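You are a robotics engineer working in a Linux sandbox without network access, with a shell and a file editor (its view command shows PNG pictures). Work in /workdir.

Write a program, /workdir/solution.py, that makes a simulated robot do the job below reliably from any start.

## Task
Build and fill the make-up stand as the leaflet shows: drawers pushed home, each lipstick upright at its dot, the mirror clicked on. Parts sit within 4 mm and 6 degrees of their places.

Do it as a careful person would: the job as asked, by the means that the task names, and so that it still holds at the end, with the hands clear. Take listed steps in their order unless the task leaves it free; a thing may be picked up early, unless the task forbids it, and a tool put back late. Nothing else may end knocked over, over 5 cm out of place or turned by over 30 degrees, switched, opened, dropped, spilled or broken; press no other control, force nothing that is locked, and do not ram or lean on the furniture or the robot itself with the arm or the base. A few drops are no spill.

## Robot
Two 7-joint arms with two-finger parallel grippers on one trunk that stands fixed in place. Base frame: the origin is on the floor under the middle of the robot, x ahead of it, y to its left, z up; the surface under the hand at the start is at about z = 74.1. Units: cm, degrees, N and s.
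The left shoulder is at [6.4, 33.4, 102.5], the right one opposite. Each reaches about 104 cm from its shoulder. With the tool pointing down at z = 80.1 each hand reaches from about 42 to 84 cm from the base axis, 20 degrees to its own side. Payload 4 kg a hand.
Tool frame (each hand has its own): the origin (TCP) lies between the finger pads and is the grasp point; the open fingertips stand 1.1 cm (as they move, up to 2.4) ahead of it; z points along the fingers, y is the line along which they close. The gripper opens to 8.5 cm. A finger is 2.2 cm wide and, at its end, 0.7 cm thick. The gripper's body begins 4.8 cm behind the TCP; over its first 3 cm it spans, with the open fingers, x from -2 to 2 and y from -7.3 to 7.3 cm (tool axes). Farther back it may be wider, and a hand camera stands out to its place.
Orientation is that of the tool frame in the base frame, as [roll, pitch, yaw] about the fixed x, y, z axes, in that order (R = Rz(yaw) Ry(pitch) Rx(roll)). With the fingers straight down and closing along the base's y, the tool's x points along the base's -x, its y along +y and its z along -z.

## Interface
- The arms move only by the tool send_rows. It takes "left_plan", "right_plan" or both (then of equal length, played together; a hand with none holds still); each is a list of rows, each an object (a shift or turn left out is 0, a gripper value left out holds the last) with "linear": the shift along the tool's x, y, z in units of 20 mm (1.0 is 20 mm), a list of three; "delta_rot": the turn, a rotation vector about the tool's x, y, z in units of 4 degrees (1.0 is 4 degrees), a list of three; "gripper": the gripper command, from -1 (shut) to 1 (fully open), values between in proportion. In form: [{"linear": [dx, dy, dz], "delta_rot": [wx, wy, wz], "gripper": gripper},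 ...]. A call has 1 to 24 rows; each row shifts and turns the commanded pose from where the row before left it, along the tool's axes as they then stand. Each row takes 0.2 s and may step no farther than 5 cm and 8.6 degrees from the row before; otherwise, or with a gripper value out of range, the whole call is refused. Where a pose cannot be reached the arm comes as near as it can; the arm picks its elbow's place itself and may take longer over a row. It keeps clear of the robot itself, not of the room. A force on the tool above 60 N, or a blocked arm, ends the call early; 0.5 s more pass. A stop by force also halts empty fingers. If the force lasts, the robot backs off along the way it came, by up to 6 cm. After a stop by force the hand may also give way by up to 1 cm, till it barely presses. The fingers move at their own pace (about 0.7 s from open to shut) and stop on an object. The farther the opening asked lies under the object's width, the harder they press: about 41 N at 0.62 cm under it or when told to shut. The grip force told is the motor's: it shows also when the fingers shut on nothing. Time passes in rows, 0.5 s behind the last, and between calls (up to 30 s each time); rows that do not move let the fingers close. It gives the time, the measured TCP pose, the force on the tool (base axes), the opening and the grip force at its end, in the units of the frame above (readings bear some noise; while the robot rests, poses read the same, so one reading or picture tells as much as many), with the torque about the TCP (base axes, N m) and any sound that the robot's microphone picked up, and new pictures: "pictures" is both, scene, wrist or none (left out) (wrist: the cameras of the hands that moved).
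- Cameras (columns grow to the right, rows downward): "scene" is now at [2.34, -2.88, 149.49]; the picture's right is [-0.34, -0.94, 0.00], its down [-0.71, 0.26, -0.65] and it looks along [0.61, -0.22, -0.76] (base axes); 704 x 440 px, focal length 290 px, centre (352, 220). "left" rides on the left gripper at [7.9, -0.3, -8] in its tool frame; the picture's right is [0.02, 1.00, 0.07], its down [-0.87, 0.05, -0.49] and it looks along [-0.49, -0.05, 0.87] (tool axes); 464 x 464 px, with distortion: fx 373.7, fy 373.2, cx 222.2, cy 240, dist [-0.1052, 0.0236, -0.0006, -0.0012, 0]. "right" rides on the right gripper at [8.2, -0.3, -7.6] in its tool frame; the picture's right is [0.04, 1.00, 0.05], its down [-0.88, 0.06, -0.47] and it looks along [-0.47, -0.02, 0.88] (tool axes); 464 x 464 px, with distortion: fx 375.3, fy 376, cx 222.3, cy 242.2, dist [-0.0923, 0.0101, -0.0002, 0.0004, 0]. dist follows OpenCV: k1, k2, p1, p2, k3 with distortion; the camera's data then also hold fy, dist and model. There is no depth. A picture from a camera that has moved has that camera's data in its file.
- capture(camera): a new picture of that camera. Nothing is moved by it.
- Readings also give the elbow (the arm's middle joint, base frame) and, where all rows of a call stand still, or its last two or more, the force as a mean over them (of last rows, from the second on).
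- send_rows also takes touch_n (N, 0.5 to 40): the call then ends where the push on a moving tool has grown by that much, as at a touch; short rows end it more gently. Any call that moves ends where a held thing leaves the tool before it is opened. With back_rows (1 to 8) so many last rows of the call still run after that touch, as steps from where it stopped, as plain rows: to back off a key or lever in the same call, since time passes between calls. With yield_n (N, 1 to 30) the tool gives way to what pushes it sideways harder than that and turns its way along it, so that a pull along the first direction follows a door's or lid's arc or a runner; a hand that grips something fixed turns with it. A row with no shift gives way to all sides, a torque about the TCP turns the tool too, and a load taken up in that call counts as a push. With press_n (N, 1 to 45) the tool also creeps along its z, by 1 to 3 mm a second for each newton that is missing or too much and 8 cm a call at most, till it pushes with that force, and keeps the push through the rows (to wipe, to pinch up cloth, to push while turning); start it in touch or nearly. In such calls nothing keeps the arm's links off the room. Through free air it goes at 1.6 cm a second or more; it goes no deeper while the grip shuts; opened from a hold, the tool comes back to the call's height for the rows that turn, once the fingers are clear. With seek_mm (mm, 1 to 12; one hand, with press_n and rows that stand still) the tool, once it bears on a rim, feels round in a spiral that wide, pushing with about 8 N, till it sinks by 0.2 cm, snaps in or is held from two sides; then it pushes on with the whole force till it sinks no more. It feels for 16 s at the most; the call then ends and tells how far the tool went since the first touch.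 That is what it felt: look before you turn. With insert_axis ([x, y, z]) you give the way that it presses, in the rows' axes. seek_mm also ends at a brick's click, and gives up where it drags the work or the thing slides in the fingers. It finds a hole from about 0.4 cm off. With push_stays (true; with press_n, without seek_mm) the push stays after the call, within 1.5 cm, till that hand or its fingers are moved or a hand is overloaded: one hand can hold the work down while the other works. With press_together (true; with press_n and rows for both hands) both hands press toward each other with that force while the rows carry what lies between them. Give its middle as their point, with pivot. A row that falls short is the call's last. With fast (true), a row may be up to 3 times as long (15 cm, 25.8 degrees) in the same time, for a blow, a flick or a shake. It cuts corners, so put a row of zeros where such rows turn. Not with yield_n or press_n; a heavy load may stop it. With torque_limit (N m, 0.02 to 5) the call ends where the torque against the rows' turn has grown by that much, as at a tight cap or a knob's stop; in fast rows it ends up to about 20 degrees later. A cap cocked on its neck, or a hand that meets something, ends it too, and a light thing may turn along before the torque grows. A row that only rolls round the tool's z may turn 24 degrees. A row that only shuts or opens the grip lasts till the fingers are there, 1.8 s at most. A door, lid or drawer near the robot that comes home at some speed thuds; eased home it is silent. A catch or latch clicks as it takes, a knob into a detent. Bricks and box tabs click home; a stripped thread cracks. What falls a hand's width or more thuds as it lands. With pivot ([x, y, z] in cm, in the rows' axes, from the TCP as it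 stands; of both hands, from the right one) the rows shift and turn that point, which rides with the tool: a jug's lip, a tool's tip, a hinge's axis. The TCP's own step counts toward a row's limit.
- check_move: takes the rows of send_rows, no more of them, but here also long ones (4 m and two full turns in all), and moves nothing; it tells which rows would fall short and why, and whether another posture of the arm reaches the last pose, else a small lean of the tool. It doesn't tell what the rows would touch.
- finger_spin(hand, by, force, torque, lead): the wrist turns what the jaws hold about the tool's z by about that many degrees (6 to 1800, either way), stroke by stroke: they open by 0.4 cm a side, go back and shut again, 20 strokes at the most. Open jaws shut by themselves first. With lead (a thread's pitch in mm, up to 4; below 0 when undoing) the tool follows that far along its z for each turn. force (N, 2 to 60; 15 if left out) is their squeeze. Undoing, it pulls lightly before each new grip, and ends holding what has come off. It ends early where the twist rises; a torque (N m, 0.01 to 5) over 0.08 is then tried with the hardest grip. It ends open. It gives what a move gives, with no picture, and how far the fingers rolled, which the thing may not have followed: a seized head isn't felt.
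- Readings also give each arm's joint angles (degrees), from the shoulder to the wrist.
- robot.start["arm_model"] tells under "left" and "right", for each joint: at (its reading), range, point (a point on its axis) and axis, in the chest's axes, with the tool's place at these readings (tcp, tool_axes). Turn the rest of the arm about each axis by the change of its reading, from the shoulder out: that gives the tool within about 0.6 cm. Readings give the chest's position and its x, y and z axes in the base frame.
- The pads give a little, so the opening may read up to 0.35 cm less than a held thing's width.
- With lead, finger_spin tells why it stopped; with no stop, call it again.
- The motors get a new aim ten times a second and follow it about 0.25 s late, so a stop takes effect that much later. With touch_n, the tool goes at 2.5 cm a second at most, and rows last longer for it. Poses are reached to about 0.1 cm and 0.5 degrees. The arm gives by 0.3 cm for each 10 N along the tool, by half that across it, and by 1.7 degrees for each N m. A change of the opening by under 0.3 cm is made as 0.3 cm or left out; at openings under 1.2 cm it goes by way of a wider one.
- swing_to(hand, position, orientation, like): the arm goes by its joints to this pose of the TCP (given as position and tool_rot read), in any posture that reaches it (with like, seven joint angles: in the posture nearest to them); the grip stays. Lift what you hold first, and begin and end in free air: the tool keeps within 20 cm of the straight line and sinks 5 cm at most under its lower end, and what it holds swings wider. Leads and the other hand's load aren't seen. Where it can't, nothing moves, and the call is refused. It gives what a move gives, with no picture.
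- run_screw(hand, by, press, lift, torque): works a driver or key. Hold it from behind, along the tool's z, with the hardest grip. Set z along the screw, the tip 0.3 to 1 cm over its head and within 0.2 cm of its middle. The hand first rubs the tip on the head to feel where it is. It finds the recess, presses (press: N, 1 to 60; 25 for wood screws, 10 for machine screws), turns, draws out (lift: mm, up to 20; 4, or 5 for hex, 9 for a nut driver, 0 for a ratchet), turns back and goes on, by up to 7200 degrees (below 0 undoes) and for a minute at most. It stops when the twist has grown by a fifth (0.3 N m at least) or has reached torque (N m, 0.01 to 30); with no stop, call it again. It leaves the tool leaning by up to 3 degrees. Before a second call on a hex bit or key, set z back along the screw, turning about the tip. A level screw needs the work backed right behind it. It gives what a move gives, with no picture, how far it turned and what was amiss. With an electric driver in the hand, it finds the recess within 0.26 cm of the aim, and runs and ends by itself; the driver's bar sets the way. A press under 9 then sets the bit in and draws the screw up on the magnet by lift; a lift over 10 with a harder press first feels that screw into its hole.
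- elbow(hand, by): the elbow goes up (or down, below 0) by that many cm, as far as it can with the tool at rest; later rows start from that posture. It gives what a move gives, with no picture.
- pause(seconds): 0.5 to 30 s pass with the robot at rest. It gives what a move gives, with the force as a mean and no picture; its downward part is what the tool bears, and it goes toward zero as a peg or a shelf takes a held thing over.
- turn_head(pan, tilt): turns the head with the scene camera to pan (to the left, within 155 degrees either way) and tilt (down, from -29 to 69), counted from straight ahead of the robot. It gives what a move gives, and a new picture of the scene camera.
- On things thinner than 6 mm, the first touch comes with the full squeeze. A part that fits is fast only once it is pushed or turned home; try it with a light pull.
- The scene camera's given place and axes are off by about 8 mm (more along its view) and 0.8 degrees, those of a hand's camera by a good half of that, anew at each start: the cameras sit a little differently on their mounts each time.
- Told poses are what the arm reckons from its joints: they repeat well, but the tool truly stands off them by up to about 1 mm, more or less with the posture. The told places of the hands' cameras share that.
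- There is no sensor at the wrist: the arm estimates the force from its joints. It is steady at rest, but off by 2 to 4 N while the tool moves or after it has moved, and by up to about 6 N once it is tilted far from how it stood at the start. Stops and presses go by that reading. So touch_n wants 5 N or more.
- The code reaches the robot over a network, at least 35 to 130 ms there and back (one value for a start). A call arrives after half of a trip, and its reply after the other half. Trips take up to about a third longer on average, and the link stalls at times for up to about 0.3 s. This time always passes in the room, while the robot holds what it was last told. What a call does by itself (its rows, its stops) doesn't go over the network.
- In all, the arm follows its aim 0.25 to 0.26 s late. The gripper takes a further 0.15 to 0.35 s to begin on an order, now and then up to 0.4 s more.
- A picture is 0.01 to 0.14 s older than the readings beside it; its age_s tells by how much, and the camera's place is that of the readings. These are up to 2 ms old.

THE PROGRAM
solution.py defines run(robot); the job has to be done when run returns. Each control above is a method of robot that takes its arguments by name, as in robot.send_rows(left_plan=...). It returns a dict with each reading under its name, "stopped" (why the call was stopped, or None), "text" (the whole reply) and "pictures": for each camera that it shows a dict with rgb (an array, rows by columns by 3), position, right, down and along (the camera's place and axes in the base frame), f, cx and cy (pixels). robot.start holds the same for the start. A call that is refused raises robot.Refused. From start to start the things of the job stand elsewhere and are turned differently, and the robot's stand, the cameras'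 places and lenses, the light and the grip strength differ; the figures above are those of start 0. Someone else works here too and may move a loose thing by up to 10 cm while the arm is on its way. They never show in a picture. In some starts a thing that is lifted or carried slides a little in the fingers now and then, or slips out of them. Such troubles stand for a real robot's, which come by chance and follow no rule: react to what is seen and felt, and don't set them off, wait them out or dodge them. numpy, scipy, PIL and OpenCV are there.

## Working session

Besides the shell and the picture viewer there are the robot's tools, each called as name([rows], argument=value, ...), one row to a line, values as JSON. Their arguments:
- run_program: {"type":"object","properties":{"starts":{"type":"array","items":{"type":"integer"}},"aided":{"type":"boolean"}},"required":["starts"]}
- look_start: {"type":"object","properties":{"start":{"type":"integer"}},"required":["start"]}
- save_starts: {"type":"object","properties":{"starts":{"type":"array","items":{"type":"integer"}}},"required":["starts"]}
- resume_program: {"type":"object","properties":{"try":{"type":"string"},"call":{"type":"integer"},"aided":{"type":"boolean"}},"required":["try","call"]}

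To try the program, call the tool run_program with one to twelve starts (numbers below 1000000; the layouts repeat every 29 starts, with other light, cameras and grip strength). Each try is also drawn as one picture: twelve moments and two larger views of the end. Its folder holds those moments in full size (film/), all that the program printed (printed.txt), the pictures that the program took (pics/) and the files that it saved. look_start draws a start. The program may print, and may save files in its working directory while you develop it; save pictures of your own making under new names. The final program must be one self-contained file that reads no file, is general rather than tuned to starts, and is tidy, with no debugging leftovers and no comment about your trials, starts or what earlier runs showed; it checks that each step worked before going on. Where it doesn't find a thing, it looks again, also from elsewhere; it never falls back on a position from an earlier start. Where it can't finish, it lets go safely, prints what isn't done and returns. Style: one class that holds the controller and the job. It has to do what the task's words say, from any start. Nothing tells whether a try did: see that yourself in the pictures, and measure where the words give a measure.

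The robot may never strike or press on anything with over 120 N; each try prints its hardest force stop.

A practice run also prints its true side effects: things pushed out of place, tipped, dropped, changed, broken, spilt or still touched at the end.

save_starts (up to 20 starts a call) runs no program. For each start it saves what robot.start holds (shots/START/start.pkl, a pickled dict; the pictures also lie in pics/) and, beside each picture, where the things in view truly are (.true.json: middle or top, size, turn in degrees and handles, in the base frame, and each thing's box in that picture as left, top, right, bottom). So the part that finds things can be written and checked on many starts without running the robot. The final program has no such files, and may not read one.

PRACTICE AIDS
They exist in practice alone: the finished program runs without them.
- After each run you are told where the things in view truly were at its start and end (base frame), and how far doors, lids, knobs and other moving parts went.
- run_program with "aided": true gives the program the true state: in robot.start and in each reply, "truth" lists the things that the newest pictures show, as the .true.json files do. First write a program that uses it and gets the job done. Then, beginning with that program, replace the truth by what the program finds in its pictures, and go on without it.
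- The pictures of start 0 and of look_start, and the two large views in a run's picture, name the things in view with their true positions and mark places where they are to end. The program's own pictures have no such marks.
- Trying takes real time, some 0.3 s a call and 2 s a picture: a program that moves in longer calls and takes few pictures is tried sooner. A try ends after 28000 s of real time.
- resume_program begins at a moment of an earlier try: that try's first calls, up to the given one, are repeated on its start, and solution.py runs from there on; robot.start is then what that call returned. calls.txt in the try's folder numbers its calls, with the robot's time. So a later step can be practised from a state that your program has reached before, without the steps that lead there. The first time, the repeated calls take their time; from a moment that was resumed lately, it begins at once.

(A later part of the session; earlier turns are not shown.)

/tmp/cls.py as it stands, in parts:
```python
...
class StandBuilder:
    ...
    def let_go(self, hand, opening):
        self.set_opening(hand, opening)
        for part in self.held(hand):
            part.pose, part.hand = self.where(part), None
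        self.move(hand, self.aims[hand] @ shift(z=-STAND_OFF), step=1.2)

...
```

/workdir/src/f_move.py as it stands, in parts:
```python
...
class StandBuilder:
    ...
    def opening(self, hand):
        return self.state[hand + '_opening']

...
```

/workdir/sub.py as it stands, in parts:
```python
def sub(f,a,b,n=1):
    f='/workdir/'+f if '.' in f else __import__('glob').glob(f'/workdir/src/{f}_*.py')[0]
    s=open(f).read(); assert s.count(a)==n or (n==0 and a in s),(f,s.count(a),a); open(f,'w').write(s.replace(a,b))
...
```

View /workdir/v/a.jpg

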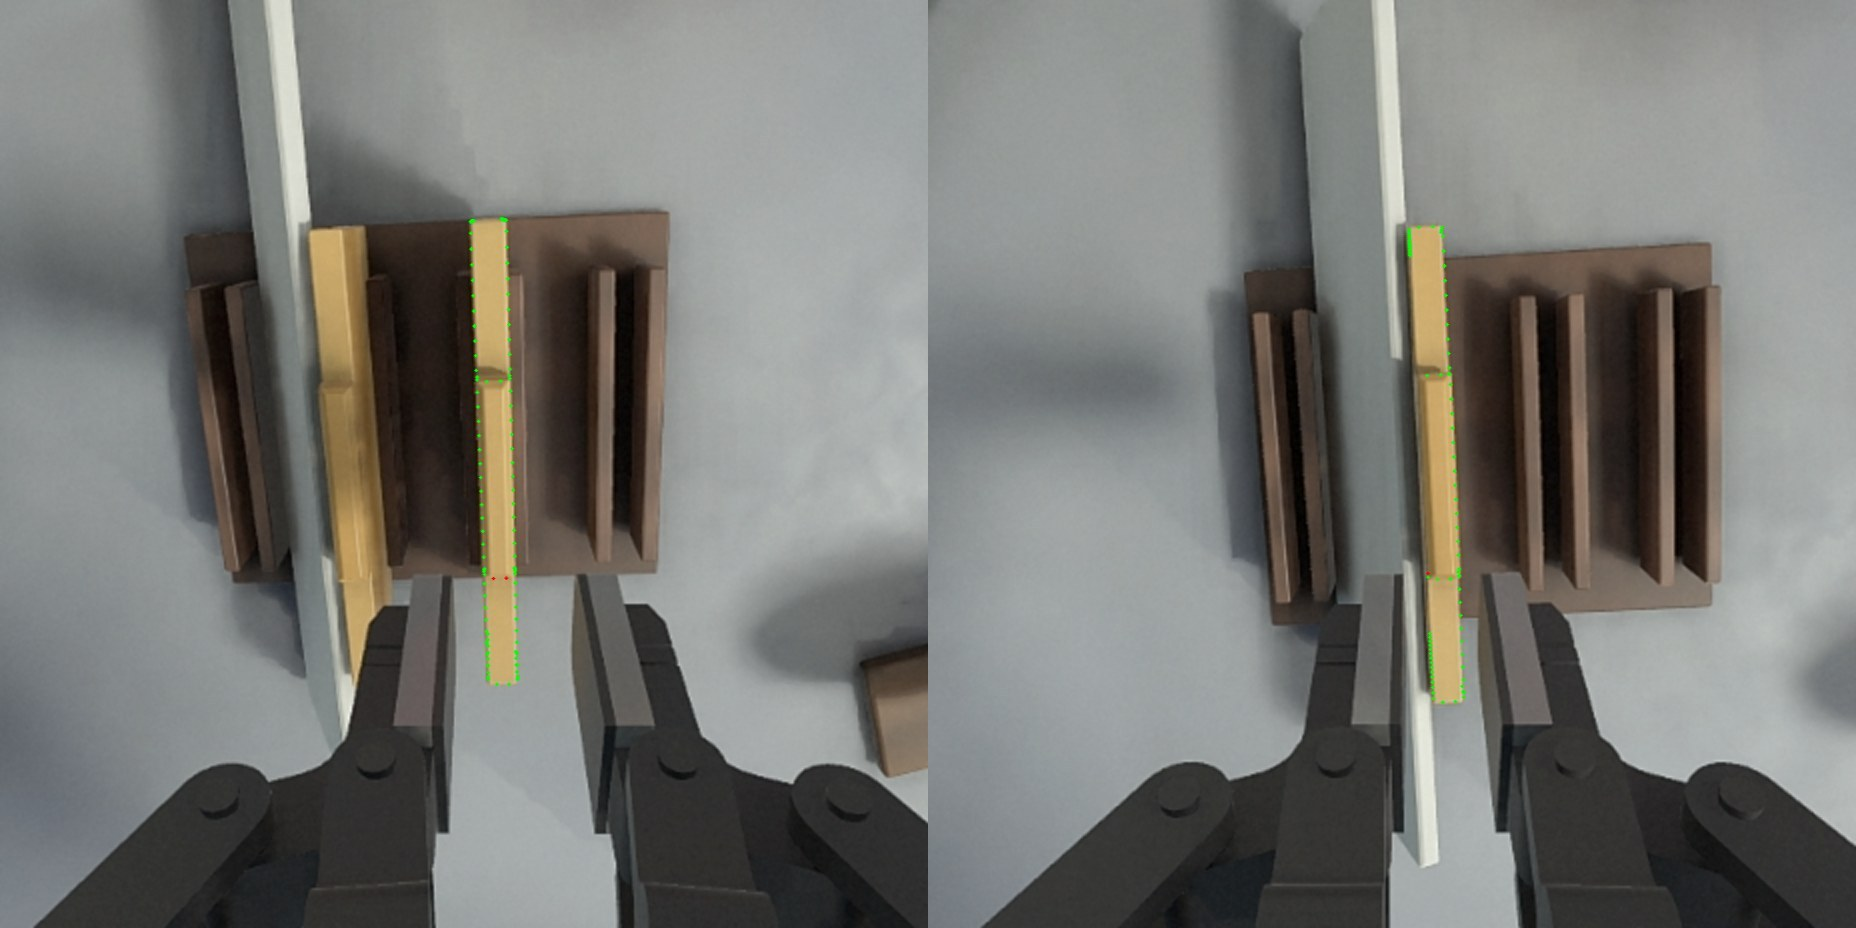

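```bash
cd /workdir && cat src/m_job.py && cat sub.py && cat extra.py | head -80
```

```text
    # ------------------------------------------------------------ the job

    def loose(self, name=None):
        return [item for item in excluding(self.things, self.stand) if name in (None, item.name) and not item.hand]

    def lay_out_places(self):
        """The places of all parts, each with its step in the leaflet and its pose on the part that carries it."""
        def add(step, name, host, *seat):
            seat = pose(np.array(seat) * self.scale)
            self.places.append(Record(step=step, name=name, host=host, seat=seat, on_base=host.on_base @ seat, part=None))
            return self.places[-1]

        base = Record(part=self.base, on_base=pose())
        for x in SLOTS:
            add(2, 'upright', base, x, SLOT_Y, BASE_TOP - TAB)
        add(3, 'back panel', base, 0, GROOVE_Y, BASE_TOP - TAB)
        deck = add(4, 'deck', base, 0, SLOT_Y, BASE_TOP + STOREY)
        for x in BAYS:
            add(5, 'drawer', base, x, DRAWER_Y, BASE_TOP)
        for shade, x in zip(SHADES, HOLES):
            add(6, shade + ' lipstick', deck, x, HOLE_Y, HOLE_FLOOR)
        for name, xs in CUPS.items():
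            for x in xs:
                add(7, name, deck, x, CUP_Y, DECK_TOP)
        add(9, 'mirror', add(8, 'post', deck, 0, CUP_Y, DECK_TOP), 0, 0, POST_TOP)

    def open_places(self):
        return [place for place in self.places if not place.part]

    def plan_delivery(self, places, parts):
        """The cheapest plan to fill one of the places with one of the parts, or None."""
        best = None
        for planner, place, part in itertools.product((self.plan_carry, self.plan_handover), places, parts):
            limit = best.cost if best else np.inf
            if part.name != place.name or planner == self.plan_handover and limit < HANDOVER + 8:
                continue
            seat, points = seat_of(place), self.obstacles(self.stand + [part])
            ends, way_in, extra = [seat], [shift(z=rise) @ seat for rise in (.1, 2, 4)], lambda hold: 0.
            if place.name == 'drawer':
                ends = [seat @ shift(y=-out * self.scale) for out in RELEASES]
                way_in = [seat @ shift(0, y - DRAWN_OUT * self.scale, z) for y, z in ((0, .15), (3, .15), (12, .15), (0, 4))]

                def extra(hold):
                    cost = 2 * hold.place + self.strain(hold.hand, (way_in[0] @ hold.grip.frame)[None])[0]
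                    return cost + self.fit_hand(part, way_in[0], hold.grip, points)[0] if cost < np.inf else cost

            plan = self.clearance(part.shape, way_in, points, 1) > .5 and planner(part, ends, extra, limit)
            if plan:
                best, part.place = plan, place
        return best

    def plan_step(self):
        """A plan to fill one of the places that come next in the leaflet, or else to make room for that.
        What has fallen on the stand goes first."""
        step = min(place.step for place in self.open_places())
        places = [place for place in self.open_places() if place.step == step]
        floor_plan = [(item, points) for item, points in self.floor_plan() if item]
        strays = self.in_the_way(floor_plan, [self.base.pose], FOOTPRINT, .1)
        plan = self.plan_delivery(places, strays) or self.plan_delivery(places, self.loose())
        if plan:
            log_plan(plan, plan.part, 'CHOSEN')  #D
            return plan
        wanted = KDTree(np.vstack([points for item, points in floor_plan if item.name == places[0].name]))
        in_front = self.in_the_way(floor_plan, [self.base.pose] * (places[0].name == 'drawer'), FORECOURT, 1.)
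        gaps = [(item, wanted.query(points)[0].min()) for item, points in floor_plan if self.movable(item)]
        blockers = (list(filter(self.movable, strays + in_front)) or [item for item, gap in gaps if 0 < gap < 4]
                    or [item for item in self.loose(places[0].name) if not item.stays] or [item for item, gap in gaps if gap == 0])
        if not blockers:
            raise RuntimeError(f'no hand can bring the {places[0].name} to its place')
        return self.plan_aside(min(blockers, key=lambda item: item.shape.radius - self.fallen(item)))

    def read_dots(self):
        """Gives each hole in the holder to the lipstick whose colour its dot has."""
        deck, places = self.landmark(), [place for place in self.places if place.name.endswith('lipstick')]
        dots = np.array([(x, DOT_Y, HOLDER_TOP) for x in HOLES]) * self.scale
        middles, spreads = np.array([COLOURS[shade] for shade in SHADES]).transpose(1, 0, 2)
        views = self.look_round(apply(deck.pose, dots.mean(0)), 30, 2)
        self.measure_at_stand(views, [], [])
        misfit = np.zeros((len(dots), len(SHADES)))
        for view in views:
            points = apply(deck.pose, dots)
            found = evened(sample(tones(view), project(view, camera_of(view), points)), Z)
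            misfit += visible(view, points, self.things)[:, None] * norm((found[:, None] - middles) / spreads, axis=2)
        if not misfit.all():
            raise RuntimeError('the dots are not all in sight')
        for place, shade in zip(places, linear_sum_assignment(misfit)[1]):
            place.name = SHADES[shade] + ' lipstick'
        log('DOTS', [place.name[:4] for place in places], np.diag(misfit), (misfit + 99 * np.eye(6)).min(1))  #D
        self.dots_read = True

    def carry_out(self, plan):
        part, hand = plan.part, plan.put.hand
        self.fetch(plan)
        if not part.place:
            return self.set_down(part, plan.put)
        misheld = apart(inverse(part.pose), part.grip.frame)[0] > 2
        if part.name != 'drawer' and (misheld or plan.failures):
            put = self.best_hold(part, self.present_holds(part, [seat_of(part.place)]), self.obstacles())
            if misheld and not put:
                return self.lay_down(part)
            plan.put = put or plan.put
        self.heard = ''
        (self.slide_in if part.name == 'drawer' else self.insert)(part, plan.put)
        if part.name == 'mirror':
            self.click_on(part)
        self.let_go(hand, plan.put.opening)
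        if part.name != 'drawer':
            self.look_over(part, hand)
            if not self.seated(part):
                raise RuntimeError(f'the {part.name} does not sit right')
        return self.put_in(part)

    def put_in(self, part):
        self.stand.append(part)
        part.place.part = part

    def open_drawers(self):
        return [part for part in self.stand if part.name == 'drawer' and not self.seated(part)]

    def advance(self):
        """Does the next piece of the work."""
        if not any(map(self.held, SIDES)):
            self.plan = None
            if self.open_drawers():
                return self.push_home(self.open_drawers()[0])
            if self.landmark() is not self.base and not self.dots_read:
                return self.read_dots()
            self.way = (self.way or self.plan_stand()) if self.stand[-1].name == 'upright' else None
            rest = (self.way or [])[1:]
            blockers = list(filter(self.movable, self.in_the_way(self.floor_plan(), rest, FOOTPRINT, 1.3)))
            hold = rest and not blockers and self.plan_drag()
            if hold:
                return self.drag(hold)
            self.plan = self.plan_aside(blockers[0]) if blockers else self.plan_step()
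            part, take = self.plan.part, self.plan.take
            if not self.approach(part, take):
                return None
            way = part.name == 'deck' and part.place and self.plan.cost > HANDOVER and self.plan_pull(part, take)
            if way:
                return self.pull(part, take, way)
        return self.carry_out(self.plan)

    # ------------------------------------------------------------ mishaps

    def still_there(self, item, views, enough=SURE):
        """Whether a thing is about where it was, if need be by a closer look; brings its pose up to date."""
        before, upward = item.pose, abs(item.pose[2, :3])
        spread = self.spread(item, np.r_[.25 - .15 * upward, 1 + upward])
        result = fit(item, views, spread, self.things)
        log('still', item.name, result.support, result.amount, difference(before, item.pose))  #D
        if result.support > enough + .1 and result.amount > 15:
            return True
        item.pose = before
        views = self.look_round(apply(before, item.shape.centre), 22 + item.shape.radius, 2)
        if self.measure(views, [item], [spread])[0] > enough:
            return True
        item.pose = before
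        return support(sightings(views, [item], self.things))[1] < 15

    def take_out(self, item):
        """Notes that a thing has no place in the stand."""
        self.stand = excluding(self.stand, [item])
        for place in self.places:
            place.part = None if place.part is item else place.part

    def lose(self, item):
        item.pose, item.hand = self.where(item), None
        self.take_out(item)
        self.things = excluding(self.things, [item])
        self.lost.append(item)

    def inspect_stand(self, views):
        """Checks that the stand is where it was, and that each part on top or in front sits in its place."""
        landmark = self.landmark()
        before, parts = landmark.pose, list(itertools.takewhile(lambda part: part is not landmark, self.stand[::-1]))
        close = self.look_round(before[:3, 3] + 3 * Z, 36, 4)
        views += close
        after = landmark.pose if self.still_there(landmark, close) else None
        if after is None:
            known, self.things = self.things, excluding(self.things, self.stand)
            try:
                after = self.find(landmark.name, views, before[:3, 3], [(shift(z=before[2, 3] - self.height), 0.)], .28).pose
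            finally:
                self.things = known
        landmark.pose = before
        self.shift_stand(after @ inverse(before))
        self.measure_at_stand(close, [], [])
        covered = any(deck.pose[2, 3] > self.height + STOREY for deck in self.loose('deck'))
        for part in () if covered else parts:
            if not self.still_there(part, close, SURE - .12 * (part.name == 'drawer')):  # little more than its knob shows
                self.lose(part)
            elif not self.seated(part) and part.name not in ('drawer', 'mirror'):
                log('UNSEATED', part.name, self.misplacement(part))  #D
                self.take_out(part)

    def find_again(self, item, views):
        """Finds a thing that has gone from where it was, be it standing, leaning, lying or fallen into its seat."""
        kind, near = self.kinds[item.name], np.r_[apply(item.pose, item.shape.centre)[:2], self.height + 2]
        close = self.look_round(near, 32, 3)
        views += close
        if self.awaited(item) and apart(item.pose, seat_of(item.place))[0] < 13:
            outs = range(13 if item.name == 'drawer' else 1)
            self.best_guess(close, item, [seat_of(item.place) @ shift(y=-out) for out in outs], 2 * IN_STAND)
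            if self.measure(close, [item], [IN_STAND])[0] > SURE + .05:
                return self.things.append(item)
        stances = [(kind.stance, kind.sunk)] + [(resting(kind.shape, fall), 0.) for fall in kind.falls]
        perches = [(shift(z=z * self.scale) @ stance, 0.) for stance, _ in stances[1:] for z in LEDGES
                   if abs(stance[2, :2]).max() > .99 or z in LEDGES[1:3]]
        found = self.find(item.name, views, near, stances, perches=perches, height_doubt=.4, tilt_doubt=6)
        found.pose[2, 3] += max(self.height - apply(found.pose, kind.shape.corners)[..., 2].min(), 0)
        if item.name in PANELS and apply(found.pose, kind.shape.corners)[..., 2].max() < self.height + 1.8:
            self.flatten(found, views)
        log('REFOUND', found.name, found.pose)  #D
        log_fit(self, 'refound', views[-3:], [found])  #D

    def flatten(self, panel, views):
        """Takes a lying panel for flat on the table unless the views speak against that; its two faces are easily mixed up."""
        axes = panel.pose[:3, :3]
        level = resting(panel.shape, aligning(axes @ np.round(axes[2]), Z) @ pose(axes=axes))
        flat, upward = shift(*apply(panel.pose, panel.shape.centre)[:2], self.height) @ level, abs(level[2, :3])
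        self.best_guess(views, panel, [flat, panel.pose], np.r_[.3 - .28 * upward, .1 + 2 * upward])

    def fallen(self, item):
        return item.pose[2, 2] < .95 or item.pose[2, 3] > self.height + 1.3

    def awaited(self, item):
        """Whether the place that a thing was last meant for is ready and free."""
        return item.place and item.place.host.part and not item.place.part

    def take_stock(self):
        """Looks at the whole table again after a mishap, and finds what has fallen or has been moved."""
        for item in self.held('left') + self.held('right'):
            self.play({item.hand: [self.aims[item.hand]] * 5}, 0)
            if self.opening(item.hand) < .06:
                self.lose(item)
            elif item.name != 'drawer' and self.room(item.hand, self.aims[item.hand], self.obstacles()) < .2:  # still in a seat
                self.move(item.hand, shift(z=4) @ self.aims[item.hand], step=.4, touch_n=20)
        for item in self.loose():
            push = item.stays and self.fallen(item) and self.plan_nudge(item)
            if push:
                item.stays = False
                self.nudge(*push)
        self.park_both()
        views = self.sweep()
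        self.inspect_stand(views)
        for item in self.loose():
            if item.name != 'leaflet' and not self.still_there(item, views):
                self.lose(item)
        while self.lost:
            self.find_again(self.lost[0], views)
            self.lost.pop(0)
        for item in filter(self.awaited, self.loose()):
            in_bay = item.name == 'drawer' and (abs(self.misplacement(item)) < [1, 12.5, 1, 12, 5, 8]).all()
            if in_bay or self.seated(item) and (item.name != 'mirror' or self.clicked()):
                self.put_in(item)
        if self.way and len(self.way) > 1:
            self.way = None
        for item in self.held('left') + self.held('right'):
            if self.plan.failures > 2 or item.place and item.place.step > self.open_places()[0].step:
                self.lay_down(item)

    def lay_down(self, item):
        """Puts a held thing on a free spot of the table: standing, or else lying, or else tilted as it is."""
        tilted = inverse(levelled(self.where(item), 0)) @ self.where(item)
        for fall in self.rests(item) + [tilted]:
            spots, costs = self.free_spots(item, fall)
            put = self.best_hold(item, self.present_holds(item, spots), self.obstacles(), 70, lambda hold: costs[hold.place])
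            if put:
                self.set_down(item, put)
                if fall is tilted:
                    raise RuntimeError(f'the {item.name} may have toppled')
                return
        raise RuntimeError(f'the {item.name} cannot be put down')

    def put_anywhere(self, item):
        """Takes a held thing over the table and lets it go where it first bears on something."""
        hand, inland = item.hand, self.margins > min(item.shape.radius, self.margins.max() - 1)
        ways = GRID[inland] - self.where(item)[:2, 3]
        self.travel(hand, shift(*min(ways, key=norm)) @ self.aims[hand])
        self.move(hand, shift(z=self.height + 3 - self.aims[hand][2, 3]) @ self.aims[hand], step=.5, touch_n=7)
        self.let_go(hand, self.opening(hand) + 2)

    def withdraw(self):
        """Puts down what the hands hold, and takes the arms out of the way."""
        for put_down in (self.lay_down, self.put_anywhere):
            for item in self.held('left') + self.held('right'):
                with contextlib.suppress(*self.troubles):
                    put_down(item)
            with contextlib.suppress(*self.troubles):
                self.park_both()

    def work(self):
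        """Goes on with the job from wherever it stands."""
        if not self.stand:
            self.survey()
            self.size_grips()
            self.stand = [self.base]
            self.lay_out_places()
        for _ in range(3 * len(self.places)):
            if self.open_places() or self.open_drawers():
                log_point(self, len(self.stand))  #D
                self.advance()
        log_point(self, 'end')  #D
        self.plan = None
        self.inspect_stand([])
        log('FINAL', *[w for part in self.stand[1:] for w in (part.name[:4], round(norm(self.misplacement(part)[:3]), 2), round(norm(self.misplacement(part)[3:])))])  #D
        if self.open_places() or self.open_drawers():
            raise RuntimeError('a part is not in its place')

    def run(self):
        checked, mishaps = False, []  # for each mishap, how many parts were in place
        while not checked and mishaps.count(len(self.stand)) < ATTEMPTS and len(mishaps) < 5 * ATTEMPTS:
            try:
                if mishaps and self.stand:
                    self.take_stock()
                self.work()
                checked = True
            except self.troubles as trouble:
                print(f'Mishap: {trouble}.')
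                log('MISHAP', trouble, '>'.join(f.name for f in traceback.extract_tb(trouble.__traceback__)[1:])); log_point(self, 'mishap')  #D
                mishaps.append(len(self.stand))
                if self.plan:
                    self.plan.take.grip.cost += 4
                    self.plan.failures += 1
        self.withdraw()
        undone = [item.name for item in self.open_drawers() + self.open_places()] if self.stand else ['the whole stand']
        undone = undone[:1] + [f'{len(undone) - 1} more'] * (len(undone) > 1)  #D
        print('The stand is built and filled.' if checked else f'Not done: {", ".join(undone) or "the last check"}.')
def sub(f,a,b,n=1):
    f='/workdir/'+f if '.' in f else __import__('glob').glob(f'/workdir/src/{f}_*.py')[0]
    s=open(f).read(); assert s.count(a)==n or (n==0 and a in s),(f,s.count(a),a); open(f,'w').write(s.replace(a,b))
def redef(f,name,text):
    """replace a function or method by name"""
    import re,glob
    f=glob.glob(f'/workdir/src/{f}_*.py')[0]; L=open(f).read().split('\n')
    i=[k for k,l in enumerate(L) if re.match(r'( {4})?def '+name+r'\(',l)]; assert len(i)==1,(name,i); i=i[0]
    ind=len(L[i])-len(L[i].lstrip()); j=i+1
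    while j<len(L) and (not L[j].strip() or len(L[j])-len(L[j].lstrip())>ind): j+=1
    while not L[j-1].strip(): j-=1
    new=text.strip('\n').split('\n') if text.strip() else []
    if not new:
        while j<len(L) and not L[j].strip(): j+=1
    open(f,'w').write('\n'.join(L[:i]+new+L[j:]))


StandBuilder.missed = []


def one_step(self):
    self.advance()
    self.advance()


def stock(self):
    s = self.scale; self.kinds = all_kinds(); self.scale = 1.; self.resize(s); self.pushes = []; self.size_grips()
    for t in self.things + self.lost: t.shape = self.kinds[t.name].shape
    self.take_stock()
    self.advance()
    self.advance()


StandBuilder.one_step, StandBuilder.stock = one_step, stock


def recover(self):
    s = self.scale; self.kinds = all_kinds(); self.scale = 1.; self.resize(s); self.pushes = []; self.size_grips()
    for t in self.things + self.lost: t.shape = self.kinds[t.name].shape
    n, work, advance = len(self.stand), StandBuilder.work, StandBuilder.advance
    def first(self):
        StandBuilder.work = work
        raise RuntimeError('resumed')
    def adv(self):
        if len(self.stand) > n: raise EOFError('recovered')
        return advance(self)
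    StandBuilder.work, StandBuilder.advance = first, adv
    self.run()


StandBuilder.recover = recover


def go_on(self):
    s = self.scale; self.kinds = all_kinds(); self.scale = 1.; self.resize(s); self.pushes = []; self.size_grips()
    for t in self.things + self.lost: t.shape = self.kinds[t.name].shape
    n, advance = len(self.stand), StandBuilder.advance
    def adv(self):
        if len(self.stand) > n and not self.open_drawers(): raise EOFError('recovered')
        return advance(self)
    StandBuilder.advance = adv
    self.run()


StandBuilder.go_on = go_on


StandBuilder.noop = lambda self: self.robot.pause(seconds=.5)
```

```bash
cd /workdir && cat src/i_plan.py src/k_room.py
```

```text
    # ------------------------------------------------------------ planning grips

    def size_grips(self):
        """Gives each grip its tool pose in the part's frame, and keeps those in which only the pads touch the part."""
        for kind in self.kinds.values():
            sized = []
            for grip in kind.grips:
                width = grip.width * self.scale
                frame = pose(grip.point * self.scale) @ grip.axes @ shift(z=grip.reach - fingertip(width))
                points = apply(inverse(frame), kind.shape.skin)
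                beyond = (abs(points[:, 1]) > width / 2 + .06) | (points[:, 2] < -4.2)
                if gap_to(hand_shape(round(width, 1)), pose(), points[beyond], 1) > .25:
                    sized.append(Record(**{**vars(grip), 'width': width, 'frame': frame}))
            kind.grips = sized
        for grip in PUSHES:
            frame = pose(grip.point * self.scale) @ grip.axes @ shift(z=1 - fingertip(0))
            for _ in range(6):
                frame = shift(y=gap_to(hand_shape(0.), frame, self.kinds['drawer'].shape.skin, 9)) @ frame
            self.pushes.append(Record(frame=frame, cost=grip.cost + .002 * grip.lean ** 2))

    def hold_costs(self, hand, tools):
        tilts = np.degrees(np.arccos(np.clip(-tools[:, 2, 2], -1, 1)))
        near = (tilts < 72) & (norm(wrists(tools) - shoulder(hand), axis=1) < UPPER_ARM + FOREARM)
        costs = np.full(len(tools), np.inf)
        if near.any():
            costs[near] = self.strain(hand, tools[near]) + .002 * tilts[near] ** 2
        return costs

    def holds(self, part, hand, places, grip):
        """The ways for a hand to reach a part with one grip at any of the places, the cheapest first."""
        turns = self.kinds[part.name].turns
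        poses = (np.array(places)[:, None] @ turns).reshape(-1, 4, 4)
        costs = self.hold_costs(hand, poses @ grip.frame) + grip.cost / 2
        return [Record(hand=hand, grip=grip, pose=poses[i], place=i // len(turns), turned=turns[i % len(turns)], cost=costs[i])
                for i in np.argsort(costs) if costs[i] < np.inf]

    def present_holds(self, part, places):
        """The ways to bring a held part to any of the places, as it now lies in the fingers."""
        return self.holds(part, part.hand, places, Record(**{**vars(part.grip), 'frame': inverse(part.pose), 'cost': 0}))

    def fit_hand(self, part, frame, grip, points, rises=(0, 2.5, 5)):
        """What it costs to have the hand on a part at a pose, and the opening to come and go with."""
        tool = frame @ grip.frame
        shut = self.clearance(hand_shape(round(grip.width, 1)), [shift(z=rise) @ tool for rise in rises], points, 1.5)
        best = -1., None
        for play in (1.2, .7, .35, .27, .17) if shut > .08 else ():
            opening = round(min(grip.width + 2 * play, WIDE_OPEN), 1)
            body, way_in = hand_shape(opening), [tool @ shift(z=-back) for back in (0, 1.5, 3.5, STAND_OFF)]
            around = self.clearance(body, way_in, points, 1.5)
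            own = max(self.clearance(body, way_in, apply(frame, part.shape.skin), play), .1 * bool(part.hand))
            best = max(best, (min(around, shut, 1.3 * own), opening))
            if around > play and own > play / 2:
                break
        return (2.5 / best[0] - 1.6 if best[0] > .08 else np.inf), best[1]

    def best_hold(self, part, holds, points, limit=np.inf, extra=lambda hold: 0.):
        """The cheapest of the holds for which there is room, if it costs less than the limit."""
        best = None
        for hold in holds:
            if hold.cost >= limit:
                break
            hold.cost += extra(hold)
            if hold.cost < limit:
                squeeze, hold.opening = self.fit_hand(part, hold.pose, hold.grip, points)
                hold.cost += squeeze
            if hold.cost < limit:
                best, limit = hold, hold.cost
        return best

    def plan_carry(self, part, places, extra=lambda hold: 0., limit=np.inf):
        """The best way for one hand to take a part to one of the places, or None; extra adds to the cost of the last hold."""
        points, best = self.obstacles([part]), None
        pairs = [(self.holds(part, hand, [part.pose], grip), self.holds(part, hand, places, grip))
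                 for hand in SIDES for grip in self.kinds[part.name].grips]
        for takes, puts in sorted(filter(all, pairs), key=lambda pair: pair[0][0].cost + pair[1][0].cost):
            take = self.best_hold(part, takes, points, limit - puts[0].cost)
            put = take and self.best_hold(part, puts, points, limit - take.cost, extra)
            if put:
                limit = take.cost + put.cost
                best = Record(part=part, take=take, put=put, meeting=None, cost=limit, failures=0)
        log_plan(best, part)  #D
        return best

    def plan_handover(self, part, places, extra=lambda hold: 0., limit=np.inf):
        """The best way to take a part with one hand and put it in one of the places with the other, or None."""
        kind, points, best = self.kinds[part.name], self.obstacles([part]), None
        takes, puts = ([hold for hand in SIDES for grip in kind.grips
                        for hold in [self.best_hold(part, self.holds(part, hand, poses, grip), points, limit - HANDOVER, more)]
                        if hold] for poses, more in (([part.pose], lambda hold: 0.), (places, extra)))
        pairs = [(take, put) for take in takes for put in puts if take.hand != put.hand]
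        for take, put in sorted(pairs, key=lambda pair: pair[0].cost + pair[1].cost):
            cost = take.cost + put.cost + HANDOVER
            for turned in kind.turns[::max(kind.symmetry // 4, 1)] if cost + 6 < limit else ():
                meeting = self.plan_meeting(part, take, put, turned, points)
                if meeting and cost + meeting.cost < limit:
                    limit = cost + meeting.cost
                    best = Record(part=part, take=take, put=put, meeting=meeting, cost=limit, failures=0)
        log_plan(best, part)  #D
        return best

    def plan_meeting(self, part, take, put, turned, points):
        """Where in the air two hands can both hold a part, as the hold of the second; None if they are in each other's way."""
        frames = {take.hand: take.grip.frame, put.hand: turned @ put.grip.frame}
        left, right = (apply(frames[hand], [(0, 0, 1), (0, 0, -6), (0, 0, -16)]) for hand in SIDES)
        if (norm(left - right, axis=1) < [2.4, 5.5, 11.5]).any():
            return None
        giver = np.vstack([apply(frames[take.hand], hand_shape(round(take.grip.width + play, 1), True).skin) for play in (0, 1.2)])
        opening = round(min(put.grip.width + 1.4, WIDE_OPEN), 1)
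        gap = min(gap_to(hand_shape(opening), frames[put.hand] @ shift(z=-back), giver, 2.5) for back in (0, 3, STAND_OFF))
        if gap < .8:
            return None
        level = aligning(left[2] - right[2], Y)
        ahead = apply(level, (left + right)[0] - (left + right)[2])
        level = turn(Y, heading([-ahead[2], ahead[0]])) @ level @ pose(-(left + right)[0] / 2)
        choices = np.array(list(itertools.product((56, 48, 64), (0, -14, 14), (20, 28, 36), (0, -25, 25), (0, -25, -50), (0, -30, 30))))
        poses = np.array([shift(x, y, self.height + z) @ turn(Z, yaw) @ turn(Y, pitch) @ turn(X, roll)
                          for x, y, z, roll, pitch, yaw in choices]) @ level
        costs = sum(self.strain(hand, poses @ frames[hand], 12) for hand in SIDES) + abs(choices - choices[0]) @ [0, .1, .3, .03, .03, .03]
        for index in np.argsort(costs)[:np.isfinite(costs).sum()]:
            bodies = [(part.shape, poses[index])] + [(hand_shape(WIDE_OPEN), poses[index] @ frames[hand]) for hand in SIDES]
            if all(self.clearance(body, [frame], points, 4) > 3.9 for body, frame in bodies):
                return Record(hand=put.hand, grip=put.grip, offered=poses[index], turned=turned, opening=opening,
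                              cost=costs[index] / 2 + 8 / gap - 3.2)
        return None

    # ------------------------------------------------------------ making room

    def floor_plan(self):
        """Points that cover, seen from above, the holders and each loose thing."""
        clouds = [(None, self.holders)] + [(item, apply(item.pose, item.shape.skin)) for item in self.loose()]
        return [(item, np.unique(np.round(points[:, :2] / .8) * .8, axis=0)) for item, points in clouds if len(points)]

    def in_the_way(self, floor_plan, frames, area, margin):
        """The things that come within the margin of an area of the stand, with the stand at any of the frames."""
        return [item for item, points in floor_plan if frames and plan_gaps(frames, points, area * self.scale).min() < margin]

    def reach_rating(self):
        """Returns a function that rates a pose of the stand by how hard the remaining work is to do there."""
        jobs = []  # for each, its choices: the tool's pose on the base at the end and on the way in, the costs to fetch and to pass on
        for place in self.open_places():
            kind, parts, end, way_in = self.kinds[place.name], self.loose(place.name), place.on_base, shift(z=4)
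            built = np.vstack([self.base.shape.skin] + [apply(other.on_base, self.kinds[other.name].shape.skin)
                                                        for other in excluding(self.places, [place]) if other.step <= place.step])
            if place.name == 'drawer':
                tools = [end @ push.frame for push in self.pushes if gap_to(hand_shape(0.), end @ push.frame, built, 1) > .4]
                jobs.append([(tool, shift(y=-6) @ tool, [0, 0], [0]) for tool in tools])
                end, way_in = end @ shift(y=-RELEASES[-1]), shift(y=RELEASES[-1] - DRAWN_OUT)
            usual = [grip for grip in kind.grips if grip.cost < 8 or place.name == 'deck']
            typical = {(tuple(grip.closing), round(grip.lean / 20), grip.flip): grip
                       for grip in sorted(usual, key=lambda grip: -grip.cost - abs(grip.lean) / 100)}
            jobs.append([])
            part, passing = parts[len(jobs) % len(parts)], [HANDOVER * (6 if place.name == 'deck' else 2)]
            efforts, ways = zip(*self.slides(part, self.obstacles(self.stand + [part])) if part.name == 'deck' else [(0, [part.pose])])
            for grip in typical.values():
                take = [min([hold.cost + efforts[hold.place] for hold in self.holds(part, hand, np.array(ways)[:, -1], grip)],
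                            default=100) for hand in SIDES]
                jobs[-1] += [(tool, way_in @ tool, take, passing) for tool in end @ kind.turns[::max(kind.symmetry // 8, 1)] @ grip.frame
                             if gap_to(hand_shape(round(grip.width + .5, 1)), tool, built, 1) > .15]
        ends, entries, takes, passings = map(np.array, zip(*sum(jobs, [])))
        firsts = np.cumsum([0] + [len(job) for job in jobs[:-1]])

        def rating(frame):
            puts = np.array([self.hold_costs(hand, frame @ np.vstack([ends, entries])).reshape(2, -1).max(0) for hand in SIDES]).T
            puts += puts ** 2 / 8
            direct = np.minimum.reduceat(takes + puts, firsts)
            passed = np.minimum.reduceat(takes + passings, firsts) + np.minimum.reduceat(puts, firsts)[:, ::-1]
            return np.minimum(np.minimum(direct, passed).min(1), 300).sum() / 2

        log('jobs', [len(job) for job in jobs])  #D
        return rating

    def plan_stand(self):
        """The way along which to slide the base to where both hands reach it well and the drawers have room in front."""
        start, floor_plan, rating = levelled(self.base.pose, self.height), self.floor_plan(), self.reach_rating()
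        corners = np.array([(x, y, 0) for x in FOOTPRINT[0] for y in FOOTPRINT[1]]) * self.scale
        staying = [(item, points) for item, points in floor_plan if not item or item.name not in (*PANELS, 'deck')]
        tall = np.vstack([points for item, points in staying if item and item.shape.high[2] > 7.5])
        options = []
        for x, y, angle in itertools.product(range(-30, 13, 3), range(-21, 22, 3), range(-165, 166, 15)):
            count, end = int(np.ceil(np.hypot(x, y) / 2 + abs(angle) / 8)), shift(x, y) @ start @ turn(Z, angle)
            inland = self.margins[cells_of(apply(end, corners))]
            if count and not inland.all():
                continue
            in_front = self.in_the_way(staying, [end], FORECOURT, 1.3)
            if not all(map(self.movable, in_front)):
                continue
            way = [shift(x * t, y * t) @ start @ turn(Z, angle * t) for t in np.linspace(0, 1, count + 1)]
            blockers = self.in_the_way(floor_plan, way[1:], FOOTPRINT, 1.3)
            handles = (way @ self.stand[-1].place.seat)[1:, :2, 3]
            if all(map(self.movable, blockers)) and (norm(handles[:, None] - tall, axis=2) > 7.5).all():
                crowding = max(7 - plan_gaps([end], tall, FORECOURT * self.scale).min(), 0) ** 2 + np.maximum(5 - inland, 0).sum()
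                clearing = 12 * len(set(map(id, in_front + blockers))) + 15 * sum(item.name == 'drawer' for item in blockers)
                options.append((clearing + 20 * (count > 0) + .7 * count + crowding, way))
        best = np.inf, [start]
        for effort, way in sorted(options, key=first_of)[:1200]:
            if effort + 30 < best[0]:
                best = min(best, (effort + rating(way[-1]), way), key=first_of)
        log('stand', len(options), 'stay', rating(start), 'best', best[0], rating(best[1][-1]), start, best[1][-1])  #D
        return best[1]

    def movable(self, item):
        return bool(item) and item.name.endswith(('lipstick', 'drawer')) and not item.stays

    def free_spots(self, item, fall):
        """Poses of a thing, so tipped, on the free table, out of the stand's way and off its forecourt, and their costs."""
        others, stance = KDTree(np.vstack([points for other, points in self.floor_plan() if other is not item])), resting(item.shape, fall)
        outline, way = np.unique(np.round(apply(stance, item.shape.skin) * [1, 1, 0]), axis=0), self.way or [self.base.pose]
        here, options = levelled(self.where(item), self.height), []
        angles = (0,) if self.kinds[item.name].symmetry == ROUND and fall[2, 2] > .9 else range(-180, 180, 45)
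        for x, y in itertools.product(range(40, 96, 2), range(-60, 61, 2)):
            for angle in angles if others.query((x, y))[0] > 2.5 else ():
                spot = pose((x, y, self.height), here[:3, :3]) @ turn(Z, angle)
                points = apply(spot, outline)[:, :2]
                inland = self.margins[cells_of(points)].min()
                gap = inland > 1.5 and min(others.query(points)[0].min(), plan_gaps(way, points, FOOTPRINT * self.scale).min(),
                                           plan_gaps(way[-1:], points, FORECOURT * self.scale).min() + 3 * bool(item.hand))
                if gap > 1.8:
                    stretch = min(norm((spot[:3, 3] - shoulder(hand))[:2]) for hand in SIDES if item.hand != OTHER[hand])
                    options.append((spot @ stance, 30 / min(gap, 6) + .15 * apart(here, spot)[0] + .02 * abs(angle)
                                    + .6 * max(10 - inland, 0) + .5 * max(abs(stretch - 52) - 12, 0)))
        if not options:
            raise RuntimeError(f'there is no room for the {item.name}')
        return zip(*sorted(options, key=lambda option: option[1])[:240:1 + min(len(options) // 60, 3)])

    def rests(self, item):
        """The turns with which a thing can rest on the table: standing, and else lying."""
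        return [pose()] + [fall for fall in self.kinds[item.name].falls if abs(fall[2, 2]) < .1]

    def plan_aside(self, item):
        """A plan to put a thing on a free spot; if there is none, the thing stays for good."""
        item.stays = True
        for fall in self.rests(item)[:1 if item.pose[2, 2] > .9 else None]:
            spots, costs = self.free_spots(item, fall)
            plan = self.plan_carry(item, spots, lambda hold: costs[hold.place])
            if plan:
                log('ASIDE', item.name, plan.put.pose)  #D
                item.place, item.stays = None, False
                return plan
        raise RuntimeError(f'no hand can put the {item.name} aside')

    def set_down(self, item, put):
        hand = item.hand
        self.travel(hand, shift(z=HOVER + .5) @ put.pose @ inverse(item.pose))
        self.check_held(item)
        self.measure_in_hand(self.both_views(hand, item), item)
        if self.lower(item, shift(z=-.6) @ put.pose, .9, 6) < .3 and not self.state['stopped']:
            raise RuntimeError(f'there is no table under the {item.name}')
        self.let_go(hand, put.opening)
        item.pose, item.sunk = put.pose, 0.

    def ways_out(self, item, points):
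        """The level shifts that take a thing past the others to where the hands get at it better, each with its gain."""
        def merit(outline):
            stretch = min(norm(outline.mean(0) - shoulder(hand)[:2]) for hand in SIDES)
            inland = np.minimum(self.margins[cells_of(outline)], 5)
            return 6 * np.minimum(others.query(outline)[0], 5).mean() + 5 * inland.mean() - 1.5 * max(abs(stretch - 52) - 12, 0)

        others, here = KDTree(points[:, :2]), apply(item.pose, spread_out(item.shape.skin, 40))[:, :2]
        lengthwise = heading(item.pose[:, np.argmax(item.shape.high - item.shape.low)])
        for bearing in range(0, 360, 15):
            push = NUDGE * turn(Z, lengthwise + bearing)[:3, 0]
            gaps = [gap_to(item.shape, pose(share * push + .4 * Z) @ item.pose, points, .3) for share in np.linspace(0, 1.2, 16)]
            gain = merit(here + push[:2]) - merit(here)
            if min(gaps) > gaps[0] - .15 and gain > -3:
                yield push, gain

    def ways_off(self, item):
        """The level shifts that take the stand away from a thing that lies beside it, each with its gain."""
        def merit(frame):
            stretch = max(abs(norm((frame[:3, 3] - shoulder(hand))[:2]) - 60) for hand in SIDES)
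            return 6 * np.minimum(plan_gaps([frame], outline, FOOTPRINT * self.scale), 5).mean() - max(stretch - 5, 0)

        start, outline = levelled(self.base.pose, self.height), apply(item.pose, item.shape.skin)[:, :2]
        corners = .9 * self.base.shape.corners.reshape(-1, 3)
        for bearing in range(0, 360, 90):
            push = 1.4 * NUDGE * (start @ turn(Z, bearing))[:3, 0]
            way = [pose(share * push) @ start for share in (.4, 1)]
            gain = merit(way[-1]) - merit(start) - 8
            if gain > 0 and self.margins[cells_of(apply(way[-1], corners))].all() and not self.in_the_way(self.floor_plan(), way, FOOTPRINT, .5):
                yield push, gain

    def plan_nudge(self, item):
        """How to get a thing into the open: what to push, it or the stand, the hand, the first pose of its shut fingers and
        the shift; None if there is no way."""
        fingers, (x, y, z), options = hand_shape(0.), apply(item.pose, item.shape.centre), []
        tips = [turn(X, lean) @ turn(Y, pitch) @ FINGERS_DOWN @ turn(Z, roll) @ shift(z=-fingertip(0))
                for lean, pitch, roll in itertools.product(range(-40, 41, 20), range(-40, 41, 20), range(0, 360, 90))]
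        tips = [shift(z=-apply(tip, fingers.corners)[..., 2].min()) @ tip for tip in tips]
        pokes = [([item], (x, y, height), push, gain - 3 * (height - z)) for push, gain in self.ways_out(item, self.obstacles([item]))
                 for height in (max(z - .25, self.height + .15), apply(item.pose, item.shape.skin)[:, 2].max() - .45)]
        pokes += [(self.stand, self.base.pose[:3, 3] + height * Z, push, gain) for push, gain in self.ways_off(item) for height in (.5, 2.4)]
        for (moved, aim, push, gain), hand in itertools.product(pokes, SIDES):
            tools = pose(aim) @ turn(Z, heading(push)) @ tips
            options += [(cost - gain, moved, hand, tool, push) for cost, tool in zip(self.hold_costs(hand, tools), tools) if cost < np.inf]
        for _, moved, hand, tool, push in sorted(options, key=first_of):
            points, own = self.obstacles(moved), np.vstack([apply(part.pose, part.shape.skin) for part in moved])
            while min(gap_to(fingers, tool @ shift(z=-back), own, 1) for back in (0, 3)) < .8:
                tool = pose(-.4 * unit(push)) @ tool
            way = np.array([pose(share * push) @ tool @ shift(z=-back) for share in np.linspace(0, 1, 6) for back in (0, 3)])
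            catches = gap_to(fingers, pose(2.1 * unit(push) + .2 * Z) @ tool, own, 1) < 0
            upsets = moved is self.stand and gap_to(fingers, pose(1.8 * unit(push)) @ tool, own[own[:, 2] > tool[2, 3]], 1) < 0
            if (catches and not upsets and max(self.hold_costs(hand, way)) < 25
                    and all(self.clearance(fingers, [stop], points, 1) > .12 for stop in way)):
                log('NUDGE', moved[0].name, hand, _, tool, push)  #D
                return moved, hand, tool, push
        return None

    def nudge(self, moved, hand, tool, push):
        self.set_opening(hand, 0)
        self.travel(hand, tool @ shift(z=-STAND_OFF), [tool, pose(push) @ tool])
        lead = self.steer(hand, tool @ shift(z=-2), 2 * Z, .1)
        self.move(hand, tool @ lead, step=.4, touch_n=9)
        self.move(hand, pose(push) @ self.aims[hand], step=.4, touch_n=25 if moved is self.stand else 9)
        for item in moved:
            item.pose = pose((self.tool(hand) - tool)[:3, 3] * [.87, .87, 0]) @ item.pose
        self.move(hand, pose(-.1 * push) @ self.aims[hand], pose(-.1 * push) @ self.aims[hand] @ shift(z=-STAND_OFF))

    def slides(self, deck, points):
        """The ways along which the deck can slide over the table past the points, each with its cost."""
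        start, corners = levelled(deck.pose, deck.pose[2, 3]), deck.shape.corners.reshape(-1, 3)
        points = np.unique(np.round(2 * points[:, :2]) / 2, axis=0)
        for x, y, angle in itertools.product(range(-18, 1, 3), range(-15, 16, 3), range(-60, 61, 15)):
            way = [shift(x * t, y * t) @ start @ turn(Z, angle * t) for t in np.linspace(0, 1, 9)]
            inland = [self.margins[cells_of(apply(end, corners))].min() for end in (start, way[-1])]
            gaps = plan_gaps(way, points, FOOTPRINT * self.scale).min(1)
            if inland[1] >= min(inland[0], 2) and gaps.min() >= min(gaps[0], 1.8):
                yield .2 * np.hypot(x, y) + .04 * abs(angle), way

    def plan_pull(self, deck, hold):
        """The way along which a hold slides the deck to where one hand can carry it by its middle, or None.
        Held off its middle, it may swing down in the fingers."""
        def cost(effort, way):
            return effort + min((self.hold_costs(hand, way[-1] @ middles) + puts[hand]).min() for hand in SIDES)

        middles = np.array([grip.frame for grip in self.kinds['deck'].grips if norm(grip.point[:2]) < 1])
        puts, points = {hand: self.hold_costs(hand, seat_of(deck.place) @ middles) for hand in SIDES}, self.obstacles([deck])
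        for effort, way in sorted(self.slides(deck, points), key=lambda slide: cost(*slide)):
            if not effort or cost(effort, way) > 30:
                break
            tools = way @ hold.grip.frame
            if self.hold_costs(hold.hand, tools).max() < 25 and self.clearance(hand_shape(hold.opening), tools, points, 1.5) > 1:
                log('PULL', cost(effort, way), difference(way[0], way[-1]))  #D
                return way
        return None

    def pull(self, deck, hold, way):
        self.grasp(deck, hold)
        tools = way @ inverse(way[0]) @ self.aims[hold.hand]
        if self.arm_gap(hold.hand, tools) < 5:
            self.park(OTHER[hold.hand])
        self.move(hold.hand, *tools, step=.5, touch_n=15)
        self.let_go(hold.hand, hold.opening)

    def plan_drag(self):
        """The hold on an upright by which the base can be slid farthest along its way, or None."""
        points, best = self.obstacles(self.stand), None
        frames = np.array(self.way) @ inverse(self.base.pose)
        for upright, hand, grip in itertools.product(self.stand[1:], SIDES, self.kinds['upright'].grips):
            for hold in self.holds(upright, hand, [upright.pose], grip) if grip.point[2] == DEEP_GRIP and abs(grip.lean) < 45 else ():
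                tools = frames @ hold.pose @ grip.frame
                costs, rolls = self.hold_costs(hand, tools), np.unwrap(posture(hand, tools)[:, 6], period=360)
                free = [self.clearance(hand_shape(3.), [tool], points, 1) > .5 for tool in tools]
                hold.count = np.argmin(np.r_[(costs < 14) & (abs(rolls) < 180) & free, False])
                hold.cost += 10 * (len(frames) - hold.count) + costs[:hold.count].max(initial=0)
                if hold.count > 1 and (not best or hold.cost < best.cost):
                    best, hold.opening, hold.part = hold, 3., upright
        return best

    def drag(self, hold):
        """Slides the base by an upright that sits in it, as far along its way as one grip goes.
        If the upright comes out of its slot, it stays in the hand to be put in again."""
        log('DRAG', hold.hand, hold.grip.lean, hold.count, len(self.way))  #D
        part, hand, way = hold.part, hold.hand, self.way
        self.approach(part, hold)
        self.grasp(part, hold)
        self.take_out(part)
        self.plan, self.way = Record(part=part, take=hold, put=hold, failures=0), None
        tools, start = list(np.array(way[:hold.count]) @ inverse(self.base.pose) @ self.aims[hand]), self.tool(hand)
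        if self.arm_gap(hand, tools) < 5:
            self.park(OTHER[hand])
        self.play({hand: [nudged(first, difference(first, second) * t) for first, second in zip(tools, tools[1:])
                          for t in (.25, .5, .75, 1)]}, touch_n=20)
        self.shift_stand(levelled(self.tool(hand) @ inverse(start) @ self.base.pose, self.height) @ inverse(self.base.pose))
        self.measure_at_stand(self.both_views(hand, self.base), [part], [self.in_hand_spread(part)], 3)
        if self.seated(part):
            self.let_go(hand, hold.opening)
            self.put_in(part)
        else:
            self.move(hand, shift(z=3) @ self.aims[hand], step=.8)
        if apart(self.base.pose, way[hold.count - 1])[0] < 1.5:
            self.way = way[hold.count - 1:]
```

```bash
cd /workdir && cat > e27.py <<'EOF'
from sub import *
sub('j', """                self.let_go(hand, hold.opening)
                raise RuntimeError(f'the fingers did not close""", """                self.let_go(hand, max(hold.opening, self.opening(hand) + 1))
                raise RuntimeError(f'the fingers did not close""")
EOF
python e27.py; grep -n -i "back" runs/065_start160/log.txt | head -8 | cut -c1-200; echo /workdir/runs/065_start160/state_408.pkl > resume.txt; python build.py go_on; cat src/c_parts.py | sed -n 1,400p | grep -n "upright\|back panel\|PANELS\|DEEP" 
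```

```text
43:44 124s likeliest back panel 0.62 1 [81.42 16.7 74.15]
240:462 646s still back panel 0.14 310.22 [-0.04 -0.43 0.02 -0.62 0.02 -0.37]
247:470 654s measure back panel 0.16 [-0.18 0.26 -0.07 -2.85 -0.43 4.26] [0 0.02 0 -0.05 0.02 0]
269:478 678s likeliest back panel 0.20 59 [101.81 16.04 74.42]
270:478 694s likeliest back panel 0.34 59 [72.45 9.65 73.96]
273:480 723s likeliest back panel 0.19 59 [86.63 16.26 74.47]
274:480 748s likeliest back panel 0.34 59 [72.45 9.65 73.99]
278:484 781s likeliest back panel 0.17 59 [91.79 10.98 74.3]
2688 lines
14:DEEP_GRIP = 2.7  # how low an upright is held to slide the base by it
15:PANELS = ('upright', 'back panel')
26:def upright_items():
109:    upright = (grips(.8, X, [0], [0, -2, 2, -4.6, 4.6], [5.2, 6.2]) + grips(.8, X, [0], [0], [6.95], 4)
110:               + grips(.8, X, [0], [0], [DEEP_GRIP], 8) + grips(.8, X, [0], [0], [7.7], 30)
125:        'upright': kind(upright_items(), 2, upright, TAB, tipped(Y, *leaning) + [turn(X, 28) @ turn(Y, 90)], raised, 1.2),
126:        'back panel': kind(box(12, .3, (.03, 6.5), 'white'), 2, panel, TAB,
```

resume_program(try="065_start160", call=408)

```text
start 160: the program ran to its end; ended at 775 s after 336 calls; force stops 0; side effects: none; picture: runs/066_start160/film.png
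truly, at the start (base frame, cm): make-up stand base middle [64.8, -19.9, 74.3], turned -21.0 degrees; upright panel middle [78.5, 17.1, 77.5], turned 31.0 degrees; upright panel middle [75.3, 15.1, 77.5], turned 31.0 degrees; upright panel middle [72.1, 13.2, 77.5], turned 31.0 degrees; white back panel middle [81.5, 16.7, 77.1], turned 120.0 degrees; pink drawer middle [56.2, -0.9, 76.3], turned -115.0 degrees; pink drawer middle [83.1, -3.1, 76.3], turned -134.0 degrees; top deck middle [72.5, -59.1, 75.4], turned -85.0 degrees; ruby lipstick middle [53.3, -34.2, 77.0], turned 24.0 degrees; rose lipstick middle [52.8, -53.2, 77.0], turned 93.0 degrees; coral lipstick middle [60.6, -55.4, 77.0], turned 49.0 degrees; plum lipstick middle [51.3, -56.3, 77.0], turned -59.0 degrees; cocoa lipstick middle [49.0, -39.3, 77.0], turned -14.0 degrees; onyx lipstick middle [67.4, -40.2, 77.0], turned -20.0 degrees; black powder brush middle [41.1, -40.7, 80.3], turned -59.0 degrees; teal shadow brush middle [37.7, -58.9, 79.6], turned -154.0 degrees
truly, at the end (base frame, cm): make-up stand base middle [61.6, -14.2, 74.3], turned -169.0 degrees; upright panel middle [77.7, 17.0, 77.5], turned 35.0 degrees; upright panel middle [50.9, -16.3, 77.7], turned 11.0 degrees; upright panel middle [72.4, -12.3, 77.7], turned -170.0 degrees; white back panel middle [79.6, 16.3, 77.1], turned 125.0 degrees; pink drawer middle [82.1, -35.9, 76.3], turned 154.0 degrees; pink drawer middle [83.1, -3.1, 76.3], turned -134.0 degrees; top deck middle [72.5, -59.1, 75.4], turned -85.0 degrees; ruby lipstick middle [53.3, -34.2, 77.0], turned 24.0 degrees; rose lipstick middle [52.8, -53.2, 77.0], turned 93.0 degrees; coral lipstick middle [60.6, -55.4, 77.0], turned 49.0 degrees; plum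 lipstick middle [51.3, -56.3, 77.0], turned -59.0 degrees; cocoa lipstick middle [49.0, -39.3, 77.0], turned -14.0 degrees; onyx lipstick middle [67.4, -40.2, 77.0], turned -20.0 degrees; black powder brush middle [41.1, -40.7, 80.3], turned -59.0 degrees; teal shadow brush middle [37.7, -58.9, 79.6], turned -154.0 degrees
Mishap: the fingers did not close on the upright.
Mishap: no hand can put the upright aside.
Mishap: no hand can bring the upright to its place.
Mishap: no hand can bring the upright to its place.
Mishap: no hand can bring the upright to its place.
Mishap: no hand can bring the upright to its place.
Mishap: no hand can bring the upright to its place.
Mishap: no hand can bring the upright to its place.
Mishap: no hand can bring the upright to its place.
Not done: upright, 16 more.
calls 744 real 318
```

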